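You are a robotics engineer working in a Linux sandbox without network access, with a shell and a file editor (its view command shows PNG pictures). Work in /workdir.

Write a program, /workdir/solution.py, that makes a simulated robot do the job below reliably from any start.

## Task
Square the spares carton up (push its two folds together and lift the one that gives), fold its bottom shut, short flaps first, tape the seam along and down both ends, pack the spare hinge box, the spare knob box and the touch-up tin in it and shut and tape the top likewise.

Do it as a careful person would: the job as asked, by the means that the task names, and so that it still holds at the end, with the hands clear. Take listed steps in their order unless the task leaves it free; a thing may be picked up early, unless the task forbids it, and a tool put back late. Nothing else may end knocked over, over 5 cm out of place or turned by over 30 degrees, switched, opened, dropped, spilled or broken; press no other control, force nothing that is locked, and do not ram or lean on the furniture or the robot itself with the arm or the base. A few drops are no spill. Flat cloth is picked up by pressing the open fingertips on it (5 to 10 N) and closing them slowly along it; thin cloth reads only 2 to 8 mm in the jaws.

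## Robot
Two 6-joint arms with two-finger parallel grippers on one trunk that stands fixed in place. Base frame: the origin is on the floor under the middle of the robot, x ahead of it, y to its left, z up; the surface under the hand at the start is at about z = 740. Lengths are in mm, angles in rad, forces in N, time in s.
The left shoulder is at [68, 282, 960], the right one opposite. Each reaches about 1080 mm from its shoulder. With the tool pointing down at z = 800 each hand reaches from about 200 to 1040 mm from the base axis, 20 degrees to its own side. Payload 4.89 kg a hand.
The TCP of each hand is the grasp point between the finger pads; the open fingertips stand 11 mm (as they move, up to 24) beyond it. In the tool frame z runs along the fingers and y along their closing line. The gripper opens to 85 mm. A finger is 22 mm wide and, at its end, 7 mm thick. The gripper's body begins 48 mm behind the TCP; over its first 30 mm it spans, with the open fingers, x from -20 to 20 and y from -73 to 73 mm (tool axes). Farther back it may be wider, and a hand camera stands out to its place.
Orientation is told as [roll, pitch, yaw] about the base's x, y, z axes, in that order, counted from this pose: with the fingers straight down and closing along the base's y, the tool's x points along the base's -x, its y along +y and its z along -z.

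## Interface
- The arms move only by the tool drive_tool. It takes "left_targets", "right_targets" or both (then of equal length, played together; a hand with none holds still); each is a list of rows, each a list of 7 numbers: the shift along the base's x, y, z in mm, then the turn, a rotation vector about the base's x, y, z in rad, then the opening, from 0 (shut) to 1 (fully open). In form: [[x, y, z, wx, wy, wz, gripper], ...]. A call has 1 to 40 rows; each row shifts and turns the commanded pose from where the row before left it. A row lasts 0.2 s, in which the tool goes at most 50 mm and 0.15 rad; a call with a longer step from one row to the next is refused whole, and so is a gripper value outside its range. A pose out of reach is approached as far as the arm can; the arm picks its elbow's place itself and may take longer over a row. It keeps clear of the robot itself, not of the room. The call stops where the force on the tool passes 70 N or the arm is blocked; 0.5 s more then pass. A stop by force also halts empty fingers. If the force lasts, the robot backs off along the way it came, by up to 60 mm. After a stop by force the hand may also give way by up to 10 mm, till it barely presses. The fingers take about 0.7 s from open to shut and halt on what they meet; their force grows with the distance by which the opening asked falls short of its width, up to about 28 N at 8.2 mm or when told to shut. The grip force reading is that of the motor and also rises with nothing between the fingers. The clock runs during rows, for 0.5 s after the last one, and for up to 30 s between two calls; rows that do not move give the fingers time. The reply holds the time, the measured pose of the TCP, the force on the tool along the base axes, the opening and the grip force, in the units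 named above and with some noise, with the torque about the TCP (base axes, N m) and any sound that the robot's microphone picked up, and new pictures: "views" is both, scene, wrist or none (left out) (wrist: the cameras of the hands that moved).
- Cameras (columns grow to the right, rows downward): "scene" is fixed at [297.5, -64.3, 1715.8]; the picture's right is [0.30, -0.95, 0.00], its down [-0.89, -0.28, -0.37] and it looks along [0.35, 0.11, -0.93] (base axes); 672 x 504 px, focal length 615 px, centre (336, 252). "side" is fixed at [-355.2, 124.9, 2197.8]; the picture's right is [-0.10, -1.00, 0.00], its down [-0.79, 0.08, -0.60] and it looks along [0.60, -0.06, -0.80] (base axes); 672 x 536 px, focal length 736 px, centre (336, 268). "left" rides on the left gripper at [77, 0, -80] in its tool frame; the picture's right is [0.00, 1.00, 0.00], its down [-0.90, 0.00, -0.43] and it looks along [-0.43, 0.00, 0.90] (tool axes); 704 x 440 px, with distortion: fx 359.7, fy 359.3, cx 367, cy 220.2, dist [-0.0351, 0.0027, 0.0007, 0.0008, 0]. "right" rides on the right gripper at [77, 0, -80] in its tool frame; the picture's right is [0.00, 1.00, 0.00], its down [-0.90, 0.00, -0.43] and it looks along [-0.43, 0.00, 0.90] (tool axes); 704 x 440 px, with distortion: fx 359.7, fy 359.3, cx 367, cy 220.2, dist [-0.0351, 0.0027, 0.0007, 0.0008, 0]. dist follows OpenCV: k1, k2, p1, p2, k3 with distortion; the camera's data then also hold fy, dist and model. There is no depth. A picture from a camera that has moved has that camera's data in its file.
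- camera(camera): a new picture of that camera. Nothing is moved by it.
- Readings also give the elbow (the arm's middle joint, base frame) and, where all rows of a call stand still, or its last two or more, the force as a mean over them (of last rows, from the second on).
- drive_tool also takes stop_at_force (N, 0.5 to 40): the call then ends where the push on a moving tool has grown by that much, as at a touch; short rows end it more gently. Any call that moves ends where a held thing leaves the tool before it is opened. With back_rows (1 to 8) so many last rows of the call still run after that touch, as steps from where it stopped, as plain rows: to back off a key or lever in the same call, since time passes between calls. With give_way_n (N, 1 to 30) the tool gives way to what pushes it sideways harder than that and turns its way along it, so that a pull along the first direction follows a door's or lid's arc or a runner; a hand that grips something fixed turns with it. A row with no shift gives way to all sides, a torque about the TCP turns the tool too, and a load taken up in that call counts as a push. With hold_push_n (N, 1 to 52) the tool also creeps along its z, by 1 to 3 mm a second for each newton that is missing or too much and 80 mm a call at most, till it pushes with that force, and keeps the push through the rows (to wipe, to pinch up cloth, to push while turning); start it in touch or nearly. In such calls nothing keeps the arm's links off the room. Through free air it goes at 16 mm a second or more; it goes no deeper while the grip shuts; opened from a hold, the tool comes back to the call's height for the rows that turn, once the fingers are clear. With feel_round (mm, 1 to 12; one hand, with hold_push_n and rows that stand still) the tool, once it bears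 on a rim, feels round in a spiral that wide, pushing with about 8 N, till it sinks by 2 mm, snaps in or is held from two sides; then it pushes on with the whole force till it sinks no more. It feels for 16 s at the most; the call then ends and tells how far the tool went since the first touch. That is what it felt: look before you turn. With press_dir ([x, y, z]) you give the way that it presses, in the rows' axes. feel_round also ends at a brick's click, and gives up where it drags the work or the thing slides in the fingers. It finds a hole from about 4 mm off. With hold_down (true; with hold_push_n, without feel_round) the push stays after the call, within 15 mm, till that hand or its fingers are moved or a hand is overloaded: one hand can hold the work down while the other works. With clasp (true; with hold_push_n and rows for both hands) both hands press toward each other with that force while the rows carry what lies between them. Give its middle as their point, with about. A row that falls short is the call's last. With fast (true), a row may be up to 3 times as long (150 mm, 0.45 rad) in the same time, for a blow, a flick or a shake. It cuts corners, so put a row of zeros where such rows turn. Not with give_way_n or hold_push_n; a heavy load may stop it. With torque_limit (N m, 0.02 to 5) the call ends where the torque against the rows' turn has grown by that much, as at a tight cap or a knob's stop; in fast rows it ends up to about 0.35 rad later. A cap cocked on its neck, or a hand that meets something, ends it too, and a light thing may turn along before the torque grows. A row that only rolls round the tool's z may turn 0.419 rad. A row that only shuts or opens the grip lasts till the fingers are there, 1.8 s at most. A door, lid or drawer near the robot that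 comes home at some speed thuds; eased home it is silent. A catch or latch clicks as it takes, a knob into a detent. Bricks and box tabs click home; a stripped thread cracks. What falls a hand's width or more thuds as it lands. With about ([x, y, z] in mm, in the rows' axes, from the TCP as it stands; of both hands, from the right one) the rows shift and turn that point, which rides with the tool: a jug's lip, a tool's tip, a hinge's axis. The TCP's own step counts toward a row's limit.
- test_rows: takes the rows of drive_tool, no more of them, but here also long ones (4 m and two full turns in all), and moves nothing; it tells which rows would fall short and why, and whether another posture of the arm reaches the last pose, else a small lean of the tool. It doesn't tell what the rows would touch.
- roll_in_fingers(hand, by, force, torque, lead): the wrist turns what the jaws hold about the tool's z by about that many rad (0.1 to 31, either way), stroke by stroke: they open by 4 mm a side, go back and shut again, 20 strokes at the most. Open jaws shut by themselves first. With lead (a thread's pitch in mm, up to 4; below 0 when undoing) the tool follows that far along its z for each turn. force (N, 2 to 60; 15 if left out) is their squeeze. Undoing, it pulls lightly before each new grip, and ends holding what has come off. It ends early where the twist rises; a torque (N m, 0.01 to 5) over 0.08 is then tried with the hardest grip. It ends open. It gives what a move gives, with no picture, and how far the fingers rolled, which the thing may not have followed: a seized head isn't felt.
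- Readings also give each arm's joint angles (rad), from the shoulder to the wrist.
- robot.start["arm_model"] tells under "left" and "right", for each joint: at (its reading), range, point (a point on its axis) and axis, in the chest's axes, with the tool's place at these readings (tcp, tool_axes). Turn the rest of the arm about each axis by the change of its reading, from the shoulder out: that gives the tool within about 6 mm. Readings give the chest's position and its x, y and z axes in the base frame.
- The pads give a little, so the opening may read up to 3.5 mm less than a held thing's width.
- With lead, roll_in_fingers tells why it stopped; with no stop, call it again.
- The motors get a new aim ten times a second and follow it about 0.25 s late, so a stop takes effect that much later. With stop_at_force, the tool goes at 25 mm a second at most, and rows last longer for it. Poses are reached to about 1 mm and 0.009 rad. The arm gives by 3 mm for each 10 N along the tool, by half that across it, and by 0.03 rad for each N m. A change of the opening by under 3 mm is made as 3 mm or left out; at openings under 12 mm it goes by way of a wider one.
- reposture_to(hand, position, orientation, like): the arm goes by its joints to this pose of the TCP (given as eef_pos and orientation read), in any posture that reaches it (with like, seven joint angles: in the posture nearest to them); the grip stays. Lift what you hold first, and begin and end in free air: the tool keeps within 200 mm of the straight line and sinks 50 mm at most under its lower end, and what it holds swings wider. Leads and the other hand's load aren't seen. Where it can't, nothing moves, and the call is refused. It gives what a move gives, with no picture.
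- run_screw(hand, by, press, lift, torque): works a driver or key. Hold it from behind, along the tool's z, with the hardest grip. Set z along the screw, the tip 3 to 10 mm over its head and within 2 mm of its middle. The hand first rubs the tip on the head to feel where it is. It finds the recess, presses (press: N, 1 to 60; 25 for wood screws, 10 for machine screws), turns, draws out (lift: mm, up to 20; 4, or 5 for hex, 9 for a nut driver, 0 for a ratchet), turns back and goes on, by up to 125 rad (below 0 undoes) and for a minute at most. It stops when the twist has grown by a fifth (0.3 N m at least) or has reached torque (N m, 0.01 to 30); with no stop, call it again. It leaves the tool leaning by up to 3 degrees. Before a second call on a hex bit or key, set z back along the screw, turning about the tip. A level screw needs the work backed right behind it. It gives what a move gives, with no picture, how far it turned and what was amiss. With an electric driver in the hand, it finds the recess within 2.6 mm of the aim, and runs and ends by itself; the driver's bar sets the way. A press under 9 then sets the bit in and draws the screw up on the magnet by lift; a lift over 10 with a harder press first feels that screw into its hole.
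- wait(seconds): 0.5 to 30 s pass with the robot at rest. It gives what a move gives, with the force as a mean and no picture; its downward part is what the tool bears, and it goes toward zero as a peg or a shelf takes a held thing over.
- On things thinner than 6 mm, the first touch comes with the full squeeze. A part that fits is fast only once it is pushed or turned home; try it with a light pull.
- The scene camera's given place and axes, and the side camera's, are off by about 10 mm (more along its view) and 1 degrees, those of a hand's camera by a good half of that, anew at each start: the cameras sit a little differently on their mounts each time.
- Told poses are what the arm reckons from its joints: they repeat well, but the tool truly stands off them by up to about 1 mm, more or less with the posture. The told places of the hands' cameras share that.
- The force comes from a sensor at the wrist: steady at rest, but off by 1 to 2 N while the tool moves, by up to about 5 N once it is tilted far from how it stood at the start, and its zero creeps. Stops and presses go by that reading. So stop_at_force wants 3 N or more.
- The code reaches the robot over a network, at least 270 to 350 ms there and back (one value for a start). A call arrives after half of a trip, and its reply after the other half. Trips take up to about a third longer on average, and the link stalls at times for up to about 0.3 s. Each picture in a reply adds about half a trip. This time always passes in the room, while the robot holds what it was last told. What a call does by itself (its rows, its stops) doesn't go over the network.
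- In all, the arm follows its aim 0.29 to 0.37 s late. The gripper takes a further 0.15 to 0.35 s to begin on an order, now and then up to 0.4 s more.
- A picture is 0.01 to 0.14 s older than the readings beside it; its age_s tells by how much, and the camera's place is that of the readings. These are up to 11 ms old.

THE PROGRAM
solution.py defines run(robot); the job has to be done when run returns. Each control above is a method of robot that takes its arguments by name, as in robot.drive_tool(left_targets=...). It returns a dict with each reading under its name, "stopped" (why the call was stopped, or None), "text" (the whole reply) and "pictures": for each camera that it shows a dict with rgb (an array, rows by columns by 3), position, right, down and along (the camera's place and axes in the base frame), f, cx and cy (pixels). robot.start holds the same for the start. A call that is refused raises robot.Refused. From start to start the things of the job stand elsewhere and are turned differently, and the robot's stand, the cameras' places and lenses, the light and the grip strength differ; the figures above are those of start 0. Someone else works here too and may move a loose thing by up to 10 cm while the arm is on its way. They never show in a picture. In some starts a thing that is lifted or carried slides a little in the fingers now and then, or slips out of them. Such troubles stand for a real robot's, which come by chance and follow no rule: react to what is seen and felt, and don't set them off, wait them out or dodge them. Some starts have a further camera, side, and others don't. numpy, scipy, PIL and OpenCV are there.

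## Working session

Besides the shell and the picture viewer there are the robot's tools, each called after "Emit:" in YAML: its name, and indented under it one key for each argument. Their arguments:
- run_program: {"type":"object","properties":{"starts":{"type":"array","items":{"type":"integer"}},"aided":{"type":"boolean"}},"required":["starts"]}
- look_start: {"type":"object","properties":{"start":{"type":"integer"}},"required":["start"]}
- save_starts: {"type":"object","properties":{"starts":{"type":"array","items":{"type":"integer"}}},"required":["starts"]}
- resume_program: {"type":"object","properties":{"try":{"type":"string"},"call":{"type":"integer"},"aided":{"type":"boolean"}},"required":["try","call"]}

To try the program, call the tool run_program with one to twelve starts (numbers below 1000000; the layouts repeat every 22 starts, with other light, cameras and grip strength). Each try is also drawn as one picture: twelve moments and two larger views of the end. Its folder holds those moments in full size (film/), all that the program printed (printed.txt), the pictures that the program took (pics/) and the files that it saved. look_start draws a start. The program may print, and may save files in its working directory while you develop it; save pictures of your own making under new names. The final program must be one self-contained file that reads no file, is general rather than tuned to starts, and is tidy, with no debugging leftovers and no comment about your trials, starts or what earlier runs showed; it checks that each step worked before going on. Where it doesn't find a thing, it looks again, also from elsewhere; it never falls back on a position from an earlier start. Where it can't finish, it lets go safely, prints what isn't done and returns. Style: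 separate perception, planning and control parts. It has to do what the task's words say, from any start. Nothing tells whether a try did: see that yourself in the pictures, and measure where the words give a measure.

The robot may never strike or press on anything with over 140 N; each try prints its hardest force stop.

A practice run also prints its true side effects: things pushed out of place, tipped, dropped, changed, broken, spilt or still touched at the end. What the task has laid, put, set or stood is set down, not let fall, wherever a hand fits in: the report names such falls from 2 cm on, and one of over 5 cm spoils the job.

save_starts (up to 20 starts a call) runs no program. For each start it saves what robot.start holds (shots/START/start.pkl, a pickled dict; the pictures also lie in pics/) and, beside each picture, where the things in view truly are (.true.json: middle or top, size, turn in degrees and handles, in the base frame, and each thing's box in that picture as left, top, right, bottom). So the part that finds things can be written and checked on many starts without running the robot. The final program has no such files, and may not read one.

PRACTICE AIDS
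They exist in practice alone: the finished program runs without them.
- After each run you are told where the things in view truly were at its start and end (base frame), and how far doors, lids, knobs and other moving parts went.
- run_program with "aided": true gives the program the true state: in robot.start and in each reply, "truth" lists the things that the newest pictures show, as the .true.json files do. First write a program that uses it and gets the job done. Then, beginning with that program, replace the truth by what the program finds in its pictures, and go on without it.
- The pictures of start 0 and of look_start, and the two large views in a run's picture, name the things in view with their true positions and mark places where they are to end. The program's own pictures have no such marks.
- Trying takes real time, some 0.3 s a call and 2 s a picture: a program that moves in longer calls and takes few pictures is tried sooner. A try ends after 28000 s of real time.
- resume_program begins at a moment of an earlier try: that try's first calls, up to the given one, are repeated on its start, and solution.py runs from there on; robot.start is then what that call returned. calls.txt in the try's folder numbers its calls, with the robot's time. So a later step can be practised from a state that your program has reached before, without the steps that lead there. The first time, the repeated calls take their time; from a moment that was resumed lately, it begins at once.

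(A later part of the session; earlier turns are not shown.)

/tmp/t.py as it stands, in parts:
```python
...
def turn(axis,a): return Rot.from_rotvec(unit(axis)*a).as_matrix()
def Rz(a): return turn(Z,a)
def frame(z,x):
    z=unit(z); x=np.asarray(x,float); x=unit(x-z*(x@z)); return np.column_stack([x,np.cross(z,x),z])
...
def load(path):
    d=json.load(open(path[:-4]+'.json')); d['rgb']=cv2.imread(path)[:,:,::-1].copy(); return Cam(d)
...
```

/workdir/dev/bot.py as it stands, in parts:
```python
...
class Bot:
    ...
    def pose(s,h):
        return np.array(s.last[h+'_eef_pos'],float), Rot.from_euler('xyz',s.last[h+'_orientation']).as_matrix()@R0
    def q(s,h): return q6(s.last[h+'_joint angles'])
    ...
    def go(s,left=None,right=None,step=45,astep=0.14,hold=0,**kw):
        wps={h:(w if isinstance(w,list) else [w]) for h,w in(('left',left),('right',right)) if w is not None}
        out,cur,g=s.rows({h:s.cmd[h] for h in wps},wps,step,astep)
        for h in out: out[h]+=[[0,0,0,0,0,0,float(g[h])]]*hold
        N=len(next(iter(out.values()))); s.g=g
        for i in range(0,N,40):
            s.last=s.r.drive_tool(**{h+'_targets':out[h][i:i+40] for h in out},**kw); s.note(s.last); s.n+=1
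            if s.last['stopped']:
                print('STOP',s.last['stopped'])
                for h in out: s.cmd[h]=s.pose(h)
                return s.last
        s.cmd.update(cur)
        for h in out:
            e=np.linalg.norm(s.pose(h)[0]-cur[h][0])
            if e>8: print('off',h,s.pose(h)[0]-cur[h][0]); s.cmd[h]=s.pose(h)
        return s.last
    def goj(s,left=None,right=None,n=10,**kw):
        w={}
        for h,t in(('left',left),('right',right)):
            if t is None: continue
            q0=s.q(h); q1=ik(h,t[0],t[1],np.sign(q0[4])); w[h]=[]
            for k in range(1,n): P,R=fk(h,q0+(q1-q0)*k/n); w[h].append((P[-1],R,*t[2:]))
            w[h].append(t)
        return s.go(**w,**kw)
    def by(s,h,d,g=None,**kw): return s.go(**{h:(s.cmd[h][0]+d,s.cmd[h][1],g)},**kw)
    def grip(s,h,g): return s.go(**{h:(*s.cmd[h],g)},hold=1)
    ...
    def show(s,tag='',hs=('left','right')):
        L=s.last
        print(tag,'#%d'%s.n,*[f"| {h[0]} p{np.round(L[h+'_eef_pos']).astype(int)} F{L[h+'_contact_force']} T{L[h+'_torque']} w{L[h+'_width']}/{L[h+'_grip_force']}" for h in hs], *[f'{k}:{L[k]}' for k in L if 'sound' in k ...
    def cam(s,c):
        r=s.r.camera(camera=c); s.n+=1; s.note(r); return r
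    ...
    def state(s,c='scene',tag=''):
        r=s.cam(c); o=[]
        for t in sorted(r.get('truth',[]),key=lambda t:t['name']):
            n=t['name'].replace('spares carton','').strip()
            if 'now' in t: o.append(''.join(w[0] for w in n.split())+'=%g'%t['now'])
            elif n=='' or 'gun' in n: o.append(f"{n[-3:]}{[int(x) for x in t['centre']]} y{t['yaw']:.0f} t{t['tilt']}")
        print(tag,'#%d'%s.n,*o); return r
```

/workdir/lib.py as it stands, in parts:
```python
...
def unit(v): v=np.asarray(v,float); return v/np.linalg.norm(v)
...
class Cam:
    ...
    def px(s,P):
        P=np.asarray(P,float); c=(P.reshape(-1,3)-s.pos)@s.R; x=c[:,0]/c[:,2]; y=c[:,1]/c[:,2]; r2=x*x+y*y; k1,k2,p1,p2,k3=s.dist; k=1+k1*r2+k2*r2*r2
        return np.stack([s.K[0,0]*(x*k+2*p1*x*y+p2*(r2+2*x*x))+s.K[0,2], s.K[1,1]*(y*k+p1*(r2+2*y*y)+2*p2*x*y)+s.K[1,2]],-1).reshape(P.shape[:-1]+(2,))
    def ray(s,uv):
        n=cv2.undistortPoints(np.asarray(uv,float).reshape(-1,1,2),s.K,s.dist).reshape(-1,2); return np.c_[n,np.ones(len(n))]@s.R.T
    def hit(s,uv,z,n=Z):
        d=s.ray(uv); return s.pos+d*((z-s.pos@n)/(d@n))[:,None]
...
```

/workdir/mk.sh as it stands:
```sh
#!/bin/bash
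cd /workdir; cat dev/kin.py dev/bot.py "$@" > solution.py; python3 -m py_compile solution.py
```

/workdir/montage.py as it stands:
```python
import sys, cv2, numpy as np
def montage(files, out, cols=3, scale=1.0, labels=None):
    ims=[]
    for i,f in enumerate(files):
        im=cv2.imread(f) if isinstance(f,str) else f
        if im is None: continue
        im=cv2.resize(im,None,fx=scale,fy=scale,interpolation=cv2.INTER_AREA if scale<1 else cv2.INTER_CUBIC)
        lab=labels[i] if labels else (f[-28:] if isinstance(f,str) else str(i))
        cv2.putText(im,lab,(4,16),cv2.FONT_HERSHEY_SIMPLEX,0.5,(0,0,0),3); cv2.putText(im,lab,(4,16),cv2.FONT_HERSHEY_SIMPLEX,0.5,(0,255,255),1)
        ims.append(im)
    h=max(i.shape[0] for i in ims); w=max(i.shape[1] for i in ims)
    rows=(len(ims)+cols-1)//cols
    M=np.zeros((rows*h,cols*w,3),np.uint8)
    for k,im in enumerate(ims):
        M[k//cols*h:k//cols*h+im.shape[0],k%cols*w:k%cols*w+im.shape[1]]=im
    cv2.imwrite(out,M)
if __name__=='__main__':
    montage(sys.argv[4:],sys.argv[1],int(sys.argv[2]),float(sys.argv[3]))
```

```bash
cd /workdir && python3 -c "
import json
for t in json.load(open('shots/0/pics/000_scene.true.json'))['things']: print(t)"; ls runs/015_start0/film
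```

```text
{'name': 'spares carton', 'centre': [661.0, -25.0, 742.0], 'size': [240.0, 101.0, 4.0], 'yaw': -45.0, 'tilt': 0, 'foot_top_z': [740.0, 743.0], 'box': [307, 278, 427, 332]}
{'name': 'spare hinge box', 'centre': [373.0, 82.0, 760.0], 'size': [100.0, 54.0, 40.0], 'yaw': -129.0, 'tilt': 0, 'foot_top_z': [740.0, 780.0], 'box': [232, 380, 299, 459]}
{'name': 'spares carton inside', 'top': [630.0, -56.0, 828.0], 'size': [228.0, 158.0], 'yaw': -45.0}
{'name': 'spare knob box', 'centre': [511.0, 282.0, 760.0], 'size': [85.0, 52.0, 40.0], 'yaw': -81.0, 'tilt': 0, 'foot_top_z': [740.0, 780.0], 'box': [148, 277, 211, 320]}
{'name': 'touch-up tin', 'centre': [511.0, 137.0, 761.0], 'size': [52.0, 52.0, 42.0], 'yaw': 68.0, 'tilt': 0, 'foot_top_z': [740.0, 782.0], 'box': [245, 305, 280, 344]}
{'name': 'spares carton back bottom flap', 'centre': [715.0, -211.0, 752.0], 'handles': [[718.0, -263.0, 752.0]], 'moves': 'turns', 'axis': [0.71, -0.71, 0.0], 'pivot': [745.0, -181.0, 752.0], 'now': 0.0, 'shut_open': [90.0, 0.0], 'box': [428, 227, 573, 328]}
{'name': 'spares carton back wall', 'centre': [781.0, -145.0, 752.0], 'moves': 'turns', 'axis': [-0.71, -0.71, 0.0], 'pivot': [866.0, -230.0, 750.0], 'now': 178.0, 'shut_open': [90.0, 0.0], 'box': [395, 178, 540, 284]}
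{'name': 'spares carton front bottom flap', 'centre': [595.0, -91.0, 742.0], 'handles': [[543.0, -88.0, 742.0]], 'moves': 'turns', 'axis': [-0.71, 0.71, 0.0], 'pivot': [625.0, -61.0, 742.0], 'now': 0.0, 'shut_open': [90.0, 0.0], 'box': [338, 284, 487, 377]}
{'name': 'spares carton left bottom flap', 'centre': [573.0, -64.0, 749.0], 'handles': [[567.0, -107.0, 750.0]], 'moves': 'turns', 'axis': [0.71, -0.71, 0.03], 'pivot': [603.0, -33.0, 749.0], 'now': 0.0, 'shut_open': [90.0, 0.0], 'box': [336, 283, 450, 374]}
{'name': 'spares carton back top flap', 'centre': [848.0, -79.0, 752.0], 'handles': [[872.0, -54.0, 752.0]], 'moves': 'turns', 'axis': [-0.71, 0.71, 0.0], 'pivot': [817.0, -109.0, 752.0], 'now': 0.0, 'shut_open': [90.0, 0.0], 'box': [373, 142, 510, 233]}
{'name': 'spares carton left wall', 'centre': [636.0, 0.0, 749.0], 'moves': 'turns', 'axis': [-0.71, -0.71, 0.0], 'pivot': [696.0, -60.0, 750.0], 'now': 2.0, 'shut_open': [90.0, 0.0], 'box': [308, 236, 424, 329]}
{'name': 'red tape gun', 'centre': [976.0, -327.0, 769.0], 'size': [307.0, 125.0, 58.0], 'yaw': 55.0, 'tilt': 0, 'foot_top_z': [740.0, 798.0], 'handles': [[936.0, -413.0, 769.0]], 'box': [543, 78, 623, 188]}
{'name': 'spares carton front top flap', 'centre': [727.0, 42.0, 742.0], 'handles': [[752.0, 66.0, 742.0]], 'moves': 'turns', 'axis': [0.71, -0.71, 0.0], 'pivot': [697.0, 11.0, 742.0], 'now': 0.0, 'shut_open': [90.0, 0.0], 'box': [287, 196, 396, 277]}
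{'name': 'spares carton left top flap', 'centre': [700.0, 64.0, 749.0], 'handles': [[724.0, 88.0, 749.0]], 'moves': 'turns', 'axis': [-0.71, 0.71, -0.03], 'pivot': [669.0, 33.0, 749.0], 'now': 0.0, 'shut_open': [90.0, 0.0], 'box': [288, 197, 395, 279]}
00_27s.png
01_30s.png
02_33s.png
03_41s.png
04_41s.png
05_44s.png
06_51s.png
07_51s.png
08_54s.png
09_56s.png
10_58s.png
11_59s.png
```

View /workdir/runs/015_start0/pics/043_side.png

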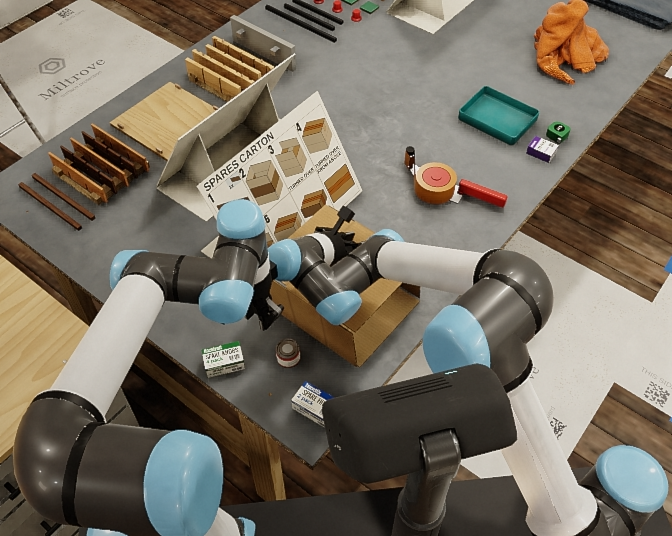

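```bash
cd /workdir
cat > dev/e9.py <<'E'
def run(robot):
    b=Bot(robot); b.state(); c=b.T['c']; C=np.array([*c['centre'][:2],740.]); u=Rz(rad(c['yaw']))@X; v=np.cross(Z,u)
    b.g={'left':.4,'right':.4}
    R=frame(-Z,u)
    def corner(a): return C+u*120+Z*4+170*(u*np.cos(rad(a))+Z*np.sin(rad(a)))
    def rgt(a,sq=0):
        lam=rad(np.interp(a,[25,90,150],[0,42,55]))+rad(1); Rr=turn(v,-lam)@R
        return (corner(a)+Rr[:,0]*(14-sq)-Rr[:,2]*10,Rr)
    print(b.pose('right')[0]-rgt(130)[0])
    b.go(right=[rgt(a) for a in (120,110,100,90,80,70,60)],step=12,hold=2); b.show('60',['right']); b.state()
    robot.wait(seconds=10); b.state()
    b.go(right=[rgt(a) for a in (70,80,90,100,110,120,128)],step=12,hold=2); b.show('128',['right']); b.state()
    robot.wait(seconds=20); b.state()
    b.go(right=[rgt(a) for a in (120,110,100,90,80,70,60)],step=12,hold=2); b.show('60',['right']); b.state()
    robot.wait(seconds=20); b.state()
E
./mk.sh dev/e9.py
```

```text
(no output)
```

Emit:
resume_program:
  try: "015_start0"
  call: 29
  aided: true

```text
start 0: the program ran to its end; ended at 127 s after 13 calls; force stops 0; side effects: none; picture: runs/016_start0/film.png
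truly, at the start (base frame, mm): spares carton middle [661.0, -25.0, 742.0], turned -45.0 degrees; spare hinge box middle [373.0, 82.0, 760.0], turned -129.0 degrees; spares carton inside top [630.0, -56.0, 828.0], turned -45.0 degrees; spare knob box middle [511.0, 282.0, 760.0], turned -81.0 degrees; touch-up tin middle [511.0, 137.0, 761.0], turned 68.0 degrees; spares carton back bottom flap middle [715.0, -211.0, 752.0], turned to 0.0 degrees (shut 90.0, open 0.0); spares carton back wall middle [781.0, -145.0, 752.0], turned to 178.0 degrees (shut 90.0, open 0.0); spares carton front bottom flap middle [595.0, -91.0, 742.0], turned to 0.0 degrees (shut 90.0, open 0.0); spares carton left bottom flap middle [573.0, -64.0, 749.0], turned to 0.0 degrees (shut 90.0, open 0.0); spares carton back top flap middle [848.0, -79.0, 752.0], turned to 0.0 degrees (shut 90.0, open 0.0); spares carton left wall middle [636.0, 0.0, 749.0], turned to 2.0 degrees (shut 90.0, open 0.0); red tape gun middle [976.0, -327.0, 769.0], turned 55.0 degrees; spares carton front top flap middle [727.0, 42.0, 742.0], turned to 0.0 degrees (shut 90.0, open 0.0); spares carton left top flap middle [700.0, 64.0, 749.0], turned to 0.0 degrees (shut 90.0, open 0.0)
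truly, at the end (base frame, mm): spares carton middle [609.0, 31.0, 742.0], turned -46.0 degrees; spare hinge box middle [373.0, 82.0, 760.0], turned -129.0 degrees; spares carton inside top [577.0, 0.0, 828.0], turned -46.0 degrees; spare knob box middle [511.0, 282.0, 760.0], turned -81.0 degrees; touch-up tin middle [508.0, 139.0, 761.0], turned 69.0 degrees; spares carton right wall middle [735.0, -97.0, 804.0], turned to 46.8 degrees (shut 90.0, open 0.0); spares carton back wall middle [690.0, -52.0, 870.0], turned to 133.2 degrees (shut 90.0, open 0.0); spares carton right top flap middle [799.0, -34.0, 804.0], turned to -0.0 degrees (shut 90.0, open 0.0); spares carton right bottom flap middle [670.0, -160.0, 804.0], turned to -0.0 degrees (shut 90.0, open 0.0); spares carton back top flap middle [758.0, 14.0, 870.0], turned to 0.0 degrees (shut 90.0, open 0.0); spares carton back bottom flap middle [623.0, -117.0, 870.0], turned to 0.0 degrees (shut 90.0, open 0.0); spares carton left wall middle [565.0, 77.0, 807.0], turned to 46.8 degrees (shut 90.0, open 0.0); red tape gun middle [976.0, -327.0, 769.0], turned 55.0 degrees; spares carton left bottom flap middle [501.0, 14.0, 807.0], turned to -0.0 degrees (shut 90.0, open 0.0); spares carton left top flap middle [629.0, 140.0, 807.0], turned to -0.0 degrees (shut 90.0, open 0.0); carton leaflet middle [925.0, 119.0, 873.0], turned -45.0 degrees
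truly, parts that move: spares carton back bottom flap turns from 90 (shut) to 0 (open) degrees: 0 at the start, 0 to 0 on the way, 0 at the end; spares carton back wall turns from 90 (shut) to 0 (open) degrees: 178 at the start, 45 to 178 on the way, 133.2 at the end; spares carton front bottom flap turns from 90 (shut) to 0 (open) degrees: 0 at the start, 0 to 0 on the way, 0 at the end; spares carton left bottom flap turns from 90 (shut) to 0 (open) degrees: 0 at the start, 0 to 0 on the way, -0 at the end; spares carton back top flap turns from 90 (shut) to 0 (open) degrees: 0 at the start, 0 to 0 on the way, 0 at the end; spares carton left wall turns from 90 (shut) to 0 (open) degrees: 2 at the start, 2 to 135 on the way, 46.8 at the end; spares carton front top flap turns from 90 (shut) to 0 (open) degrees: 0 at the start, 0 to 0.1 on the way, 0.1 at the end; spares carton left top flap turns from 90 (shut) to 0 (open) degrees: 0 at the start, 0 to 0 on the way, -0 at the end
 #1 [648, -9, 742] y-45 t0 bbf=0 btf=0 bw=45 fbf=0 ftf=0 lbf=-0 ltf=-0 lw=135 rbf=-0 rtf=-0 rw=135
[ -5.38   6.48 -13.11]
off right [ -7.19   4.99 -28.3 ]
60 #2 | r p[ 792 -155  878] F[1.5, -1.3, 2.1] T[0.12, 0.15, -0.04] w33.6/0.0
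 #3 gun[976, -327, 769] y55 t0 [629, 11, 742] y-45 t0 bbf=0 btf=0 bw=123.5 fbf=0 ftf=0.1 lbf=-0 ltf=-0 lw=56.5 rbf=-0
 #4 gun[976, -327, 769] y55 t0 [629, 11, 742] y-45 t0 bbf=0 btf=0 bw=123.6 fbf=0 ftf=0.1 lbf=-0 ltf=-0 lw=56.4 rbf=-0
128 #5 | r p[659 -21 894] F[0.1, -0.1, 1.5] T[0.08, 0.18, -0.03] w33.6/0.1
 #6 [609, 31, 742] y-46 t0 bbf=0 btf=0 bw=133.2 fbf=0 ftf=0.1 lbf=-0 ltf=-0 lw=46.8 rbf=-0
 #7 [609, 31, 742] y-46 t0 bbf=0 btf=0 bw=133.2 fbf=0 ftf=0.1 lbf=-0 ltf=-0 lw=46.8 rbf=-0
60 #8 | r p[ 799 -161  906] F[-0.2, 0.3, 0.0] T[-0.05, 0.02, -0.01] w33.6/0.1
 #9 gun[976, -327, 769] y55 t0 [609, 31, 742] y-46 t0 bbf=0 btf=0 bw=133.2 fbf=0 ftf=0.1 lbf=-0 ltf=-0 lw=46.8 rbf=-0
 #10 gun[976, -327, 769] y55 t0 [609, 31, 742] y-46 t0 bbf=0 btf=0 bw=133.2 fbf=0 ftf=0.1 lbf=-0 ltf=-0 lw=46.8 rbf=-0
```

```bash
cd /workdir
python3 - <<'E'
import json,numpy as np,glob
g=json.load(open('gunpos.json'))
print(type(g), list(g.items())[:2] if isinstance(g,dict) else g[:2])
for s in range(40):
    T={}
    for f in glob.glob(f'shots/{s}/pics/*.true.json'):
        for t in json.load(open(f))['things']: T[t['name']]=t
    c=T.get('spares carton'); L=T.get('carton leaflet'); G=T.get('red tape gun')
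    gp=g[str(s%22)] if isinstance(g,dict) else g[s%22]
    x,y=gp[:2]; u0=(x-y)/2**.5-816; v0=(x+y)/2**.5-219
    def st(p): return np.round([(p[0]-p[1])/2**.5-u0,(p[0]+p[1])/2**.5-v0]).astype(int)
    print(s,'corner',round((u0+v0)/2**.5),round((v0-u0)/2**.5),'c',c and (st(c['centre']),c['yaw'],c['foot_top_z'][0]),'L',L and (st(L['centre']),L['yaw']),[st(T[n]['centre']).tolist() for n in ('spare hinge box','spare knob box','touch-up tin') if n in T])
E
```

```text
<class 'dict'> [('0', [980.1109348250245, -317.8386758513172, 769.0]), ('1', [933.5784667067137, -428.68008405624124, 769.0])]
0 corner 248 104 c (array([383, 200]), -45.0, 740.0) L None [[104, 72], [60, 311], [163, 209]]
1 corner 202 -7 c (array([436, 192]), -53.0, 740.0) L (array([490, 471]), -51.0) [[162, 122], [196, 281], [87, 351]]
2 corner 280 0 c (array([380, 196]), -31.0, 740.0) L None [[178, 166], [188, 288], [74, 264]]
3 corner 284 -81 c (array([428, 118]), -45.0, 740.0) L (array([391, 455]), -41.0) [[109, 259], [226, 130], [81, 395]]
4 corner 285 -79 c (array([378, 204]), -45.0, 740.0) L (array([463, 494]), -45.0) [[195, 97], [44, 189], [209, 253]]
5 corner 308 -42 c (array([335, 226]), -41.0, 740.0) L None [[139, 100], [153, 212], [117, 318]]
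6 corner 320 38 c (array([345, 116]), -23.0, 740.0) L None [[114, 107], [68, 351], [250, 345]]
7 corner 280 62 c (array([413, 206]), -66.0, 740.0) L (array([404, 498]), -45.0) [[104, 106], [160, 212], [75, 310]]
8 corner 317 27 c (array([380, 207]), -45.0, 740.0) L None [[133, 168], [198, 274], [78, 42]]
9 corner 311 -44 c (array([395, 178]), -33.0, 740.0) L None [[101, 83], [90, 296], [181, 208]]
10 corner 285 -1 c (array([403, 239]), -64.0, 740.0) L (array([443, 499]), -52.0) [[86, 74], [203, 85], [79, 377]]Traceback (most recent call last):
  File "<stdin>", line 9, in <module>
KeyError: '11'
```

```bash
cd /workdir && python3 - <<'E'
import json,numpy as np,glob
g=json.load(open('gunpos.json'))
for s in range(11,40):
    T={}
    for f in glob.glob(f'shots/{s}/pics/*.true.json'):
        for t in json.load(open(f))['things']: T[t['name']]=t
    c=T.get('spares carton'); L=T.get('carton leaflet'); G=T.get('red tape gun')
    gp=G['centre'] if G else g.get(str(s%22))
    if gp is None: print(s,'no gun',c['centre']); continue
    x,y=gp[:2]; u0=(x-y)/2**.5-816; v0=(x+y)/2**.5-219
    def st(p): return np.round([(p[0]-p[1])/2**.5-u0,(p[0]+p[1])/2**.5-v0]).astype(int).tolist()
    print(s,'corner',round((u0+v0)/2**.5),round((v0-u0)/2**.5),'c',c and (st(c['centre']),c['yaw'],c['foot_top_z'][0]),'L',L and (st(L['centre']),L['yaw']),[st(T[n]['centre']) for n in ('spare hinge box','spare knob box','touch-up tin') if n in T])
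E
python3 montage.py v/a.png 3 0.7 shots/{1,3,10,13,16,19}/pics/*_side.png
```

```text
11 corner 244 25 c ([380, 210], -45.0, 740.0) L ([465, 498], -45.0) [[117, 58], [55, 178], [106, 346]]
12 corner 390 35 c ([344, 172], -56.0, 740.0) L None [[64, 311], [139, 164], [185, 324]]
13 corner 299 29 c ([394, 219], -45.0, 740.0) L None [[163, 80], [89, 351], [201, 224]]
14 corner 313 33 c ([417, 118], -33.0, 740.0) L None [[150, 128], [58, 302], [202, 264]]
15 corner 347 -12 c ([405, 207], -60.0, 740.0) L None [[181, 389], [65, 192], [183, 163]]
16 corner 342 -87 c ([395, 141], -45.0, 740.0) L None [[150, 112], [129, 246], [175, 372]]
17 corner 348 5 c ([393, 200], -45.0, 740.0) L None [[188, 83], [188, 196], [67, 331]]
18 corner 370 -6 c ([353, 84], -38.0, 740.0) L None [[142, 306], [88, 154], [114, 22]]
19 corner 373 -4 c ([385, 113], -31.0, 740.0) L None [[165, 98], [131, 209], [296, 306]]
20 corner 269 -13 c ([407, 221], -59.0, 740.0) L None [[148, 77], [73, 235], [129, 377]]
21 corner 313 24 c ([425, 237], -45.0, 740.0) L ([427, 526], -41.0) [[189, 134], [73, 312], [182, 321]]
22 corner 248 104 c ([383, 200], -45.0, 740.0) L ([468, 489], -45.0) [[104, 72], [60, 311], [163, 209]]
23 corner 202 -7 c ([436, 192], -53.0, 740.0) L ([490, 471], -51.0) [[162, 122], [196, 281], [87, 351]]
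24 corner 279 -11 c ([373, 204], -31.0, 740.0) L ([450, 493], -41.0) [[171, 174], [180, 296], [67, 272]]
25 corner 284 -81 c ([428, 118], -45.0, 740.0) L None [[109, 259], [226, 130], [81, 395]]
26 corner 285 -79 c ([378, 204], -45.0, 740.0) L ([463, 494], -45.0) [[195, 97], [44, 189], [209, 253]]
27 corner 308 -42 c ([335, 226], -41.0, 740.0) L None [[139, 100], [153, 212], [117, 318]]
28 corner 320 38 c ([345, 116], -23.0, 740.0) L None [[114, 107], [68, 351], [250, 345]]
29 corner 280 62 c ([413, 206], -66.0, 740.0) L ([404, 498], -45.0) [[104, 106], [160, 212], [75, 310]]
30 corner 315 25 c ([380, 210], -45.0, 740.0) L None [[133, 171], [198, 277], [78, 45]]
31 corner 311 -44 c ([395, 178], -33.0, 740.0) L None [[101, 83], [90, 296], [181, 208]]
32 corner 285 -1 c ([403, 239], -64.0, 740.0) L ([443, 499], -52.0) [[86, 74], [203, 85], [79, 377]]
33 no gun [661.0, -95.0, 742.0]
34 corner 390 35 c ([344, 172], -56.0, 740.0) L None [[64, 311], [139, 164], [185, 324]]
35 corner 299 29 c ([394, 219], -45.0, 740.0) L None [[163, 80], [89, 351], [201, 224]]
36 corner 313 33 c ([417, 118], -33.0, 740.0) L None [[150, 128], [58, 302], [202, 264]]
37 corner 347 -12 c ([405, 207], -60.0, 740.0) L None [[181, 389], [65, 192], [183, 163]]
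38 corner 342 -87 c ([395, 141], -45.0, 740.0) L None [[150, 112], [129, 246], [175, 372]]
39 corner 348 5 c ([393, 200], -45.0, 740.0) L None [[188, 83], [188, 196], [67, 331]]
```

View /workdir/v/a.png

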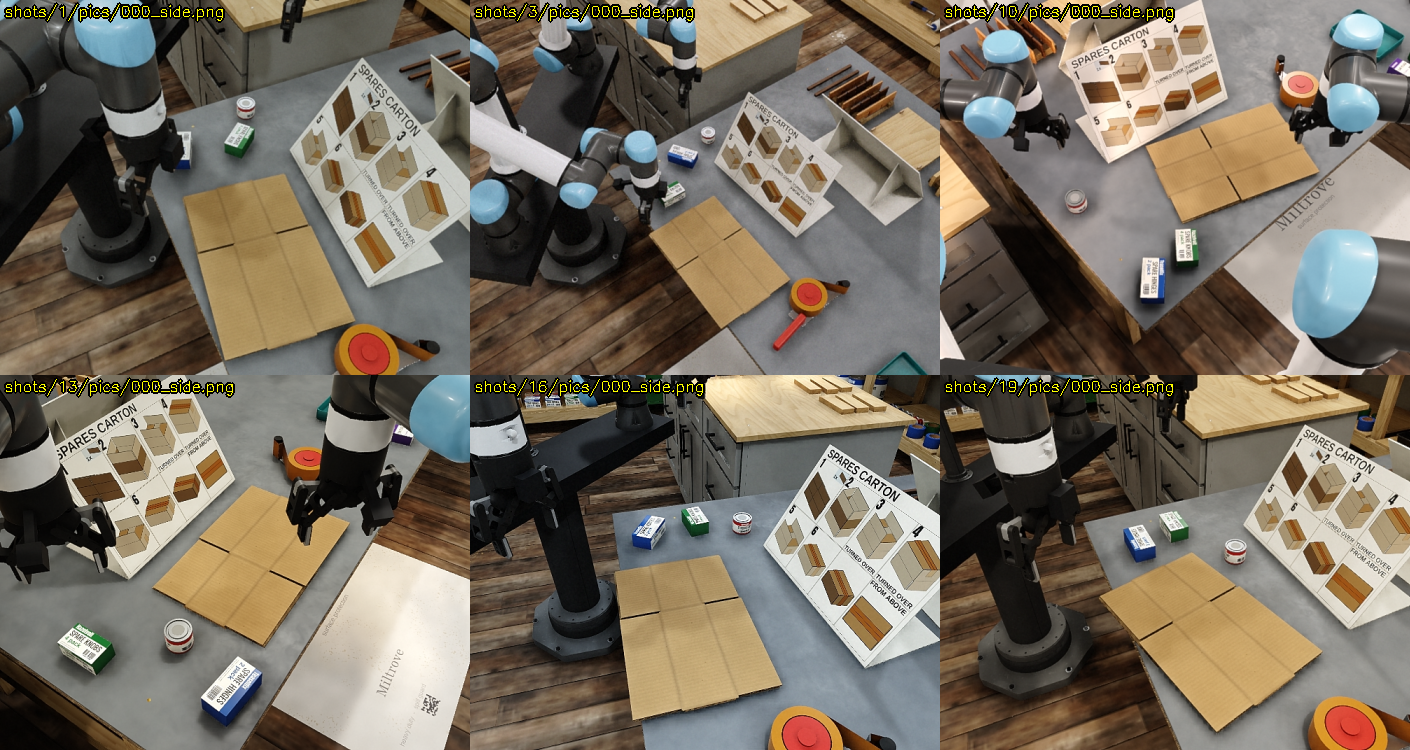

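```bash
cd /workdir && python3 - <<'E'
from lib import *
from montage import montage
import glob
montage(['shots/0/pics/000_scene.png','shots/0/pics/000_side.png','shots/3/pics/000_scene.png','shots/3/pics/000_side.png'],'v/a.png',2,1.0)
E
```

```text
(no output)
```

View /workdir/v/a.png

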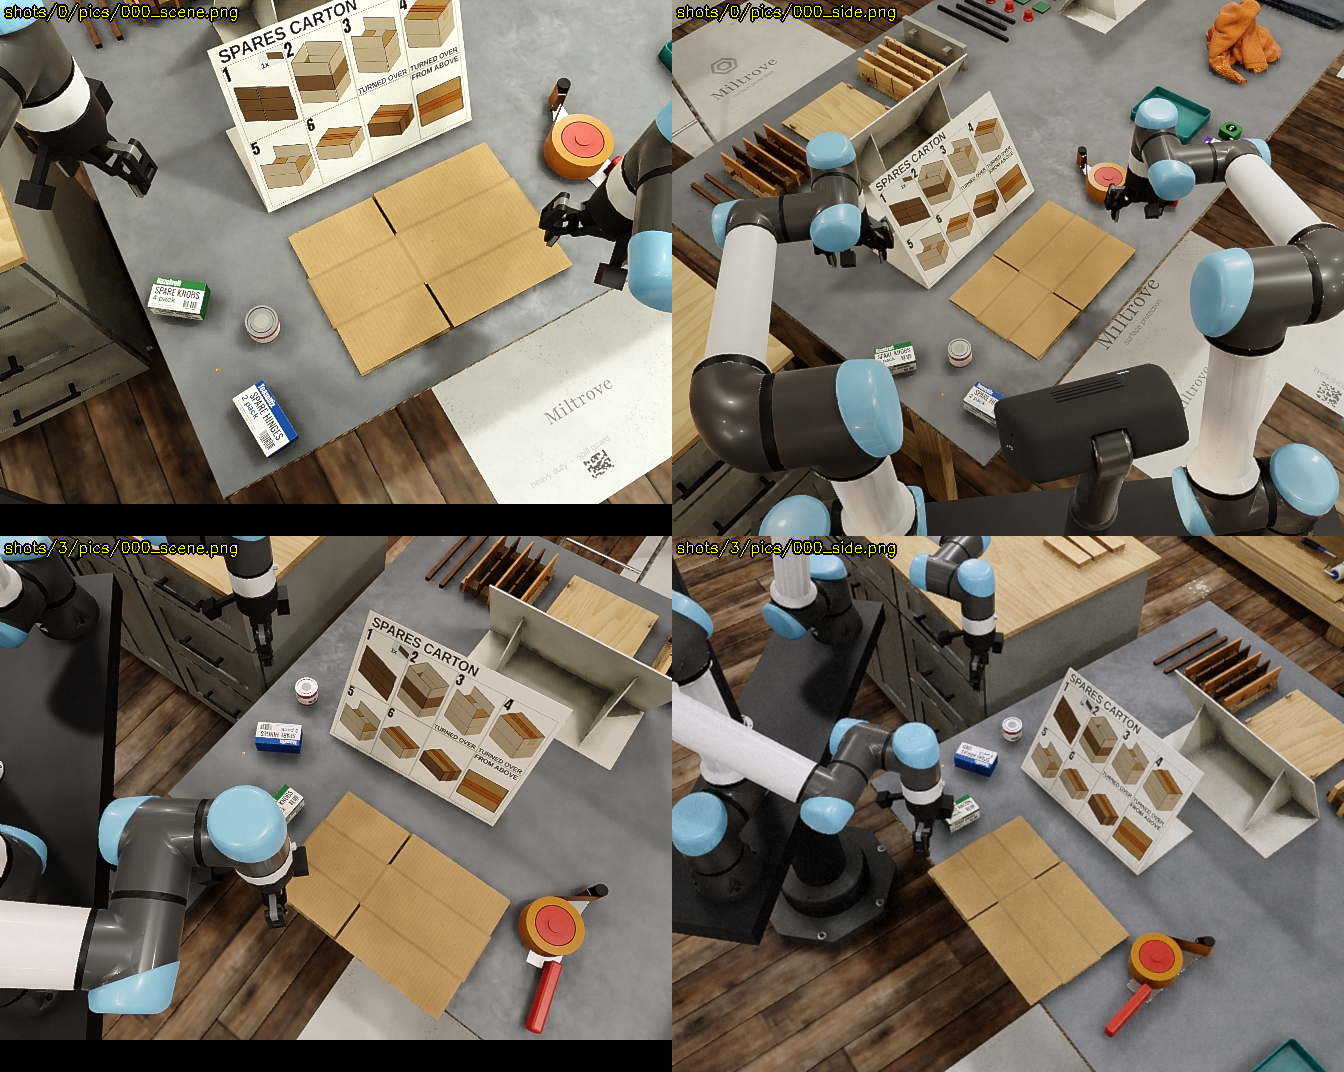

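```bash
cd /workdir && python3 - <<'E'
from lib import *
a=load('shots/0/pics/000_scene.png'); b=load('runs/015_start0/pics/043_side.png')
def tri(cs,uvs):
    A=np.zeros((3,3)); r=np.zeros(3)
    for c,uv in zip(cs,uvs):
        d=unit(c.ray([uv])[0]); M=np.eye(3)-np.outer(d,d); A+=M; r+=M@c.pos
    p=np.linalg.solve(A,r); return p,[c.px(p)-uv for c,uv in zip(cs,uvs)]
im=cv2.resize(b.rgb[280:480,0:200,::-1],None,fx=3,fy=3); im2=cv2.resize(a.rgb[160:360,0:200,::-1],None,fx=3,fy=3)
cv2.imwrite('v/a.png',np.hstack([im,im2]))
for z in (850,900,950): print(z,a.hit([[25,256]],z),b.hit([[123,357]],z))
print(a.hit([[226,497]],740))
E
```

```text
850 [[479.65 486.18 850.  ]] [[472.47 494.06 850.  ]]
900 [[469.13 454.39 900.  ]] [[441.77 480.37 900.  ]]
950 [[458.61 422.6  950.  ]] [[411.07 466.67 950.  ]]
[[249.73  90.62 740.  ]]
```

View /workdir/v/a.png

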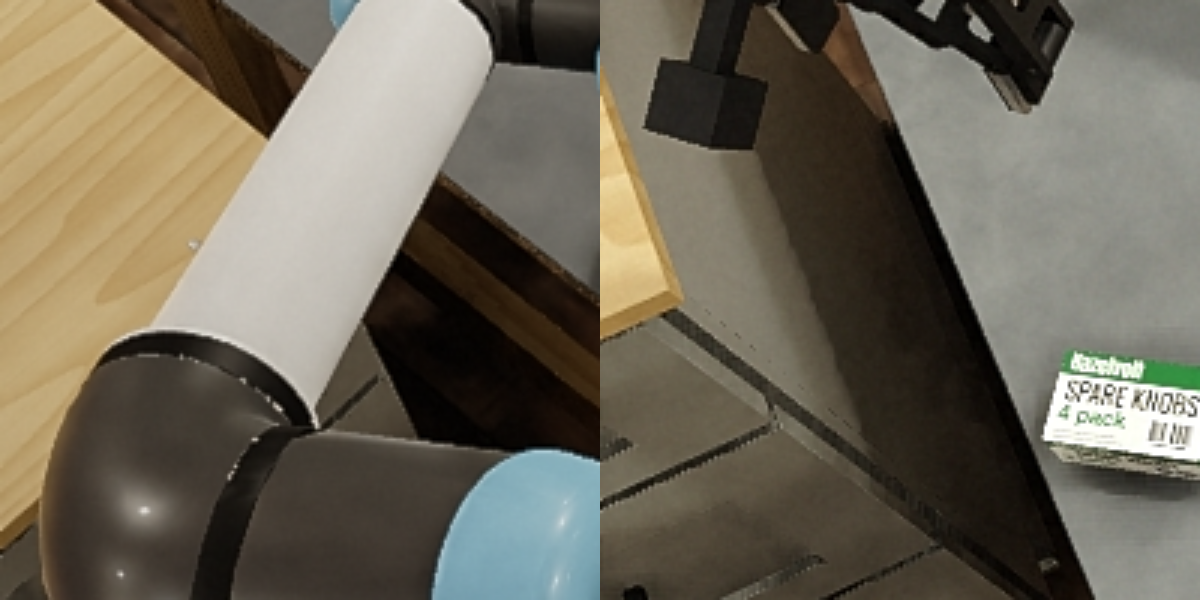

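```bash
cd /workdir && python3 - <<'E'
from lib import *
a=load('shots/0/pics/000_scene.png'); b=load('runs/015_start0/pics/043_side.png')
def st(p,c=(249.7,90.6)): d=p[:,:2]-c; return np.c_[(d[:,0]-d[:,1]),(d[:,0]+d[:,1])]/2**.5
for z in (800,850,900,950): print(z,st(a.hit([[22,256],[0,195]],z)),st(b.hit([[41,280],[90,326]],z)))
print(st(a.hit([[150,350]],0)),st(a.hit([[150,350]],100)))
a=load('shots/3/pics/000_scene.png'); b=load('shots/3/pics/000_side.png')
c=(284,-81)
for z in (800,850,900,950): print(z,st(a.hit([[280,48],[345,3]],z),c),st(b.hit([[486,26],[340,95]],z),c))
print('rack',st(a.hit([[425,43],[445,47]],745),c), 'second',st(a.hit([[490,108],[610,233]],740),c))
E
```

```text
800 [[-136.41  474.45]
 [-136.89  597.64]] [[-100.27  783.82]
 [-109.77  593.26]]
850 [[-121.14  444.41]
 [-121.59  560.87]] [[-112.86  741.35]
 [-122.01  557.61]]
900 [[-105.86  414.37]
 [-106.29  524.11]] [[-125.44  698.88]
 [-134.25  521.96]]
950 [[-90.59 384.33]
 [-90.99 487.35]] [[-138.02  656.41]
 [-146.5   486.3 ]]
[[-143.8   510.44]] [[-127.07  476.27]]
800 [[-140.24  584.89]
 [-104.57  811.44]] [[-189.12 1138.29]
 [-192.42  574.4 ]]
850 [[-102.93  548.21]
 [ -69.16  762.66]] [[-142.65 1085.32]
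 [-145.84  540.97]]
900 [[-65.62 511.53]
 [-33.76 713.89]] [[ -96.19 1032.35]
 [ -99.26  507.53]]
950 [[-28.31 474.85]
 [  1.64 665.12]] [[-49.72 979.37]
 [-52.67 474.09]]
rack [[117.86 874.66]
 [168.35 894.99]] second [[366.45 794.37]
 [757.57 651.67]]
```

```bash
cd /workdir
cat > dev/steps.py <<'E'
U=unit([1,-1,0]); V=unit([1,1,0]); TZ=740.; CORNER=np.array([250,91,TZ]); E1=-Y; E2=X
def st(s,t,z=0): return CORNER+U*s+V*t+Z*z
O=st(270,140)
def W(a,b,z): return O+E1*a+E2*b+Z*z
def park(b):
    for name,w,t in (('spare knob box',52,680),('touch-up tin',52,590),('spare hinge box',54,500)):
        T=b.T[name]; c=np.array(T['centre']); x=Rz(rad(T['yaw']))@X if 'box' in name else -U
        if x@-U<0: x=-x
        R=frame(-Z,x); p=np.array([c[0],c[1],TZ+27]); q=st(90,t,27); R2=frame(-Z,-U)
        b.go(left=[(p+Z*90,R,1),(p,R,1)]); b.grip('left',(w-5)/85); b.show('grip',['left'])
        b.go(left=[(p+Z*60,R),(q+Z*60,R2),(q+Z*1,R2)],step=35); b.grip('left',.9); b.by('left',Z*90)
def fold_hands(C,u,gap=0,z=0,g=.4):
    t=rad(1); zl=-Z*np.cos(t)+u*np.sin(t); zr=-Z*np.cos(t)-u*np.sin(t)
    return dict(left=(C-u*(131.5+gap)+Z*(25+z),frame(zl,-u),g),right=(C+u*(301.5+gap)+Z*(25+z),frame(zr,u),g))
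def slide(b):
    c=b.T['c']; C=np.array([*c['centre'][:2],TZ]); yaw=rad(c['yaw']); u=Rz(yaw)@X
    b.go(**fold_hands(C,u,12,100)); b.go(**fold_hands(C,u,12,0),step=25)
    b.go(**fold_hands(C,u,-1),step=4,hold=2); b.show('folds')
    w=[fold_hands(C+(O-C)*k/6,Rz(yaw+(rad(-90)-yaw)*k/6)@X,-1) for k in range(1,7)]
    b.go(left=[x['left'] for x in w],right=[x['right'] for x in w],step=20,hold=2); b.show('slid'); b.state()
E
cat > dev/e10.py <<'E'
def run(robot):
    b=Bot(robot); park(b); slide(b)
    for k in range(7):
        b.go(left=(b.cmd['left'][0]+E1*1.2,b.cmd['left'][1]),right=(b.cmd['right'][0]-E1*1.2+Z*2,b.cmd['right'][1]),step=1,hold=2); b.show('R in')
    b.state()
E
./mk.sh dev/steps.py dev/e10.py
```

```text
(no output)
```

Emit:
run_program:
  starts: [0]
  aided: true

```text
start 0: the program ran to its end; ended at 70 s after 28 calls; force stops 0; side effects: spares carton is still touched; spares carton right is still touched; spares carton back is still touched; spares carton left is still touched; picture: runs/017_start0/film.png
truly, at the start (base frame, mm): spares carton middle [661.0, -25.0, 742.0], turned -45.0 degrees; spare hinge box middle [373.0, 82.0, 760.0], turned -129.0 degrees; spares carton inside top [630.0, -56.0, 828.0], turned -45.0 degrees; spare knob box middle [511.0, 282.0, 760.0], turned -81.0 degrees; touch-up tin middle [511.0, 137.0, 761.0], turned 68.0 degrees; spares carton back bottom flap middle [715.0, -211.0, 752.0], turned to 0.0 degrees (shut 90.0, open 0.0); spares carton back wall middle [781.0, -145.0, 752.0], turned to 178.0 degrees (shut 90.0, open 0.0); spares carton front bottom flap middle [595.0, -91.0, 742.0], turned to 0.0 degrees (shut 90.0, open 0.0); spares carton left bottom flap middle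 [573.0, -64.0, 749.0], turned to 0.0 degrees (shut 90.0, open 0.0); spares carton back top flap middle [848.0, -79.0, 752.0], turned to 0.0 degrees (shut 90.0, open 0.0); spares carton left wall middle [636.0, 0.0, 749.0], turned to 2.0 degrees (shut 90.0, open 0.0); red tape gun middle [976.0, -327.0, 769.0], turned 55.0 degrees; spares carton front top flap middle [727.0, 42.0, 742.0], turned to 0.0 degrees (shut 90.0, open 0.0); spares carton left top flap middle [700.0, 64.0, 749.0], turned to 0.0 degrees (shut 90.0, open 0.0)
truly, at the end (base frame, mm): spares carton middle [542.0, 0.0, 742.0], turned -90.0 degrees; spare hinge box middle [668.0, 382.0, 760.0], turned -45.0 degrees; spares carton inside top [497.0, 0.0, 829.0], turned -90.0 degrees; spare knob box middle [794.0, 509.0, 760.0], turned -45.0 degrees; touch-up tin middle [731.0, 446.0, 761.0], turned 69.0 degrees; spares carton left wall middle [541.0, 36.0, 756.0], turned to 7.3 degrees (shut 90.0, open 0.0); spares carton right wall middle [542.0, -204.0, 753.0], turned to 7.3 degrees (shut 90.0, open 0.0); spares carton left bottom flap middle [451.0, 36.0, 757.0], turned to -0.0 degrees (shut 90.0, open 0.0); spares carton left top flap middle [631.0, 37.0, 756.0], turned to -0.0 degrees (shut 90.0, open 0.0); spares carton back wall middle [542.0, -168.0, 767.0], turned to 172.7 degrees (shut 90.0, open 0.0); spares carton right bottom flap middle [452.0, -204.0, 753.0], turned to -0.0 degrees (shut 90.0, open 0.0); spares carton right top flap middle [632.0, -204.0, 753.0], turned to -0.0 degrees (shut 90.0, open 0.0); spares carton back bottom flap middle [448.0, -169.0, 767.0], turned to -0.0 degrees (shut 90.0, open 0.0); spares carton front bottom flap middle [448.0, 0.0, 742.0], turned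 to 0.0 degrees (shut 90.0, open 0.0); spares carton front top flap middle [635.0, 1.0, 742.0], turned to 0.1 degrees (shut 90.0, open 0.0); spares carton back top flap middle [636.0, -168.0, 767.0], turned to -0.0 degrees (shut 90.0, open 0.0)
truly, parts that move: spares carton back bottom flap turns from 90 (shut) to 0 (open) degrees: 0 at the start, 0 to 0 on the way, -0 at the end; spares carton back wall turns from 90 (shut) to 0 (open) degrees: 178 at the start, 172.7 to 178 on the way, 172.7 at the end; spares carton front bottom flap turns from 90 (shut) to 0 (open) degrees: 0 at the start, 0 to 0 on the way, 0 at the end; spares carton left bottom flap turns from 90 (shut) to 0 (open) degrees: 0 at the start, 0 to 0 on the way, -0 at the end; spares carton back top flap turns from 90 (shut) to 0 (open) degrees: 0 at the start, 0 to 0 on the way, -0 at the end; spares carton left wall turns from 90 (shut) to 0 (open) degrees: 2 at the start, 2 to 7.3 on the way, 7.3 at the end; spares carton front top flap turns from 90 (shut) to 0 (open) degrees: 0 at the start, 0 to 0.1 on the way, 0.1 at the end; spares carton left top flap turns from 90 (shut) to 0 (open) degrees: 0 at the start, 0 to 0 on the way, -0 at the end
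grip #2 | l p[510 282 767] F[-0.5, 0.3, 1.4] T[0.02, 0.03, 0.04] w51.1/12.8
grip #7 | l p[510 138 767] F[0.1, -0.2, 0.5] T[0.01, 0.02, 0.01] w51.6/16.8
grip #12 | l p[373  84 767] F[-0.1, 0.3, 0.5] T[-0.1, 0.0, 0.0] w53.3/12.6
folds #18 | l p[568  69 765] F[-2.0, 2.6, 1.0] T[-0.04, -0.01, 0.01] w34.8/0.4 | r p[ 874 -237  765] F[2.4, -1.8, -0.3] T[-0.03, 0.01, 0.04] w34.1/0.1
slid #19 | l p[541 132 765] F[0.2, 1.6, 0.3] T[0.05, 0.03, -0.03] w34.8/0.1 | r p[ 539 -302  764] F[0.4, -1.5, -0.6] T[-0.06, 0.05, -0.04] w34.1/0.0
 #20 gun[976, -327, 769] y55 t0 [541, 0, 742] y-90 t0 bbf=0 btf=0 bw=178 fbf=0 ftf=0.1 lbf=0 ltf=0 lw=2
R in #21 | l p[540 132 765] F[0.2, 4.4, 0.2] T[0.11, 0.03, -0.06] w34.8/0.1 | r p[ 539 -301  767] F[0.6, -4.0, -1.3] T[-0.16, 0.05, -0.03] w34.1/0.0
R in #22 | l p[541 132 764] F[0.3, 9.5, 0.1] T[0.19, 0.09, -0.02] w34.8/0.1 | r p[ 539 -301  769] F[0.2, -9.2, -0.7] T[-0.22, -0.03, 0.06] w34.1/0.1
R in #23 | l p[541 132 764] F[0.3, 12.5, 0.2] T[0.28, 0.07, -0.02] w34.8/0.1 | r p[ 540 -301  771] F[0.1, -12.6, -0.7] T[-0.26, -0.02, 0.04] w34.1/0.8
R in #24 | l p[541 132 764] F[0.4, 17.0, 1.4] T[0.35, 0.04, -0.1] w34.8/0.5 | r p[ 540 -300  773] F[0.8, -16.7, -0.9] T[-0.34, 0.0, 0.02] w34.1/0.1
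off left [ 0.89  8.12 -0.8 ]
R in #25 | l p[541 132 764] F[0.4, 20.4, 0.4] T[0.4, 0.06, -0.06] w34.8/0.1 | r p[ 540 -300  776] F[0.6, -20.9, -0.5] T[-0.37, 0.04, 0.07] w34.1/0.4
R in #26 | l p[541 131 764] F[-0.5, 23.0, 2.7] T[0.42, 0.02, -0.11] w34.8/0.1 | r p[ 539 -300  778] F[0.5, -23.9, -0.2] T[-0.4, -0.02, 0.05] w34.1/0.1
R in #27 | l p[541 131 764] F[0.2, 24.4, 0.5] T[0.49, 0.01, -0.03] w34.8/0.1 | r p[ 540 -300  780] F[-0.3, -25.0, 0.8] T[-0.46, -0.03, 0.08] w34.1/0.5
 #28 gun[976, -327, 769] y55 t0 [542, 0, 742] y-90 t0 bbf=-0 btf=-0 bw=172.7 fbf=0 ftf=0.1 lbf=-0 ltf=-0 lw=7.3
```

```bash
cd /workdir && sed -i 's/if e>8: print/if e>16: print/' dev/bot.py && cat >> dev/steps.py <<'E'
def arc(b):
    u,v=E1,E2; H=fold_hands(O,u); pl,Rl,_=H['left']; R=H['right'][1]; b.g={'left':.4,'right':.4}
    def corner(a): return O+u*120+Z*4+170*(u*np.cos(rad(a))+Z*np.sin(rad(a)))
    def rgt(a,sq=0,up=0):
        lam=rad(np.interp(a,[25,90,150],[0,42,55])); Rr=turn(v,-lam)@R
        return (corner(a)+Rr[:,0]*(np.interp(a,[6,45],[11.5,14])-sq)-Rr[:,2]*(np.interp(a,[6,45],[14,10])+up),Rr)
    def lft(t,sq=0):
        T=turn(v,-rad(t)); e=np.array([0,0,-23])-u*11; return (pl+e-T@e+u*sq,T@Rl)
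    A=[30,40,50,60,70,80,90,100]
    b.go(left=[lft(0,3),lft(0,1)]+[lft(np.interp(a,[30,100],[0,30])) for a in A],right=[rgt(12,3),rgt(20,1)]+[rgt(a) for a in A],step=10); b.show('100')
    p,Rt=b.cmd['left']; b.go(left=[(p-u*25+Z*8,Rt),(p-u*100+Z*100,Rt)],step=25)
    b.go(right=[rgt(a) for a in (110,120,130)],step=10,hold=1,stop_at_force=12); b.show('130',['right']); b.state()
    b.go(right=[rgt(a,up=np.interp(a,[50,130],[6,0])) for a in (120,110,100,90,80,70,60,50)],step=15); b.by('right',u*40+Z*40); b.state()
def clasp_pose(c,roll,dl,dr,g=1):
    x=turn(E1,roll)@Z
    return dict(left=(c-E1*dl,frame(E1,x),g),right=(c+E1*dr,frame(-E1,x),g))
def seq(L): return {h:[x[h] for x in L] for h in L[0]}
def stand(b):
    c=W(0,0,88); r=rad(90)
    b.goj(**clasp_pose(c+Z*120,r,170,260)); b.go(**clasp_pose(c,r,160,250)); print(b.q('left'),b.q('right')); b.cam('side')
    b.go(**clasp_pose(c,r,138,138),step=12,hold=2); b.show('near'); b.state()
    b.go(**clasp_pose(c,r,131,131),step=3,hold=2); b.show('clasp'); b.state(); b.cam('side')
E
cat > dev/e11.py <<'E'
def run(robot):
    b=Bot(robot); b.cmd['left']=(b.cmd['left'][0]+E1*8,b.cmd['left'][1]); b.cmd['right']=(b.cmd['right'][0]-E1*8,b.cmd['right'][1])
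    b.cmd['left']=(b.cmd['left'][0]-E1*4,b.cmd['left'][1])
    arc(b); stand(b)
E
./mk.sh dev/steps.py dev/e11.py; tail -3 runs/017_start0/calls.txt
```

```text
26 67.2 s drive_tool
27 69.2 s drive_tool
28 69.6 s camera
```

```bash
cd /workdir && cat > dev/e11.py <<'E'
def run(robot):
    b=Bot(robot); H=fold_hands(O,E1,-1)
    b.cmd['left']=(H['left'][0]+E1*8.4,H['left'][1]); b.cmd['right']=(H['right'][0]-E1*8.4+Z*14,H['right'][1])
    arc(b); stand(b)
E
./mk.sh dev/steps.py dev/e11.py
```

```text
(no output)
```

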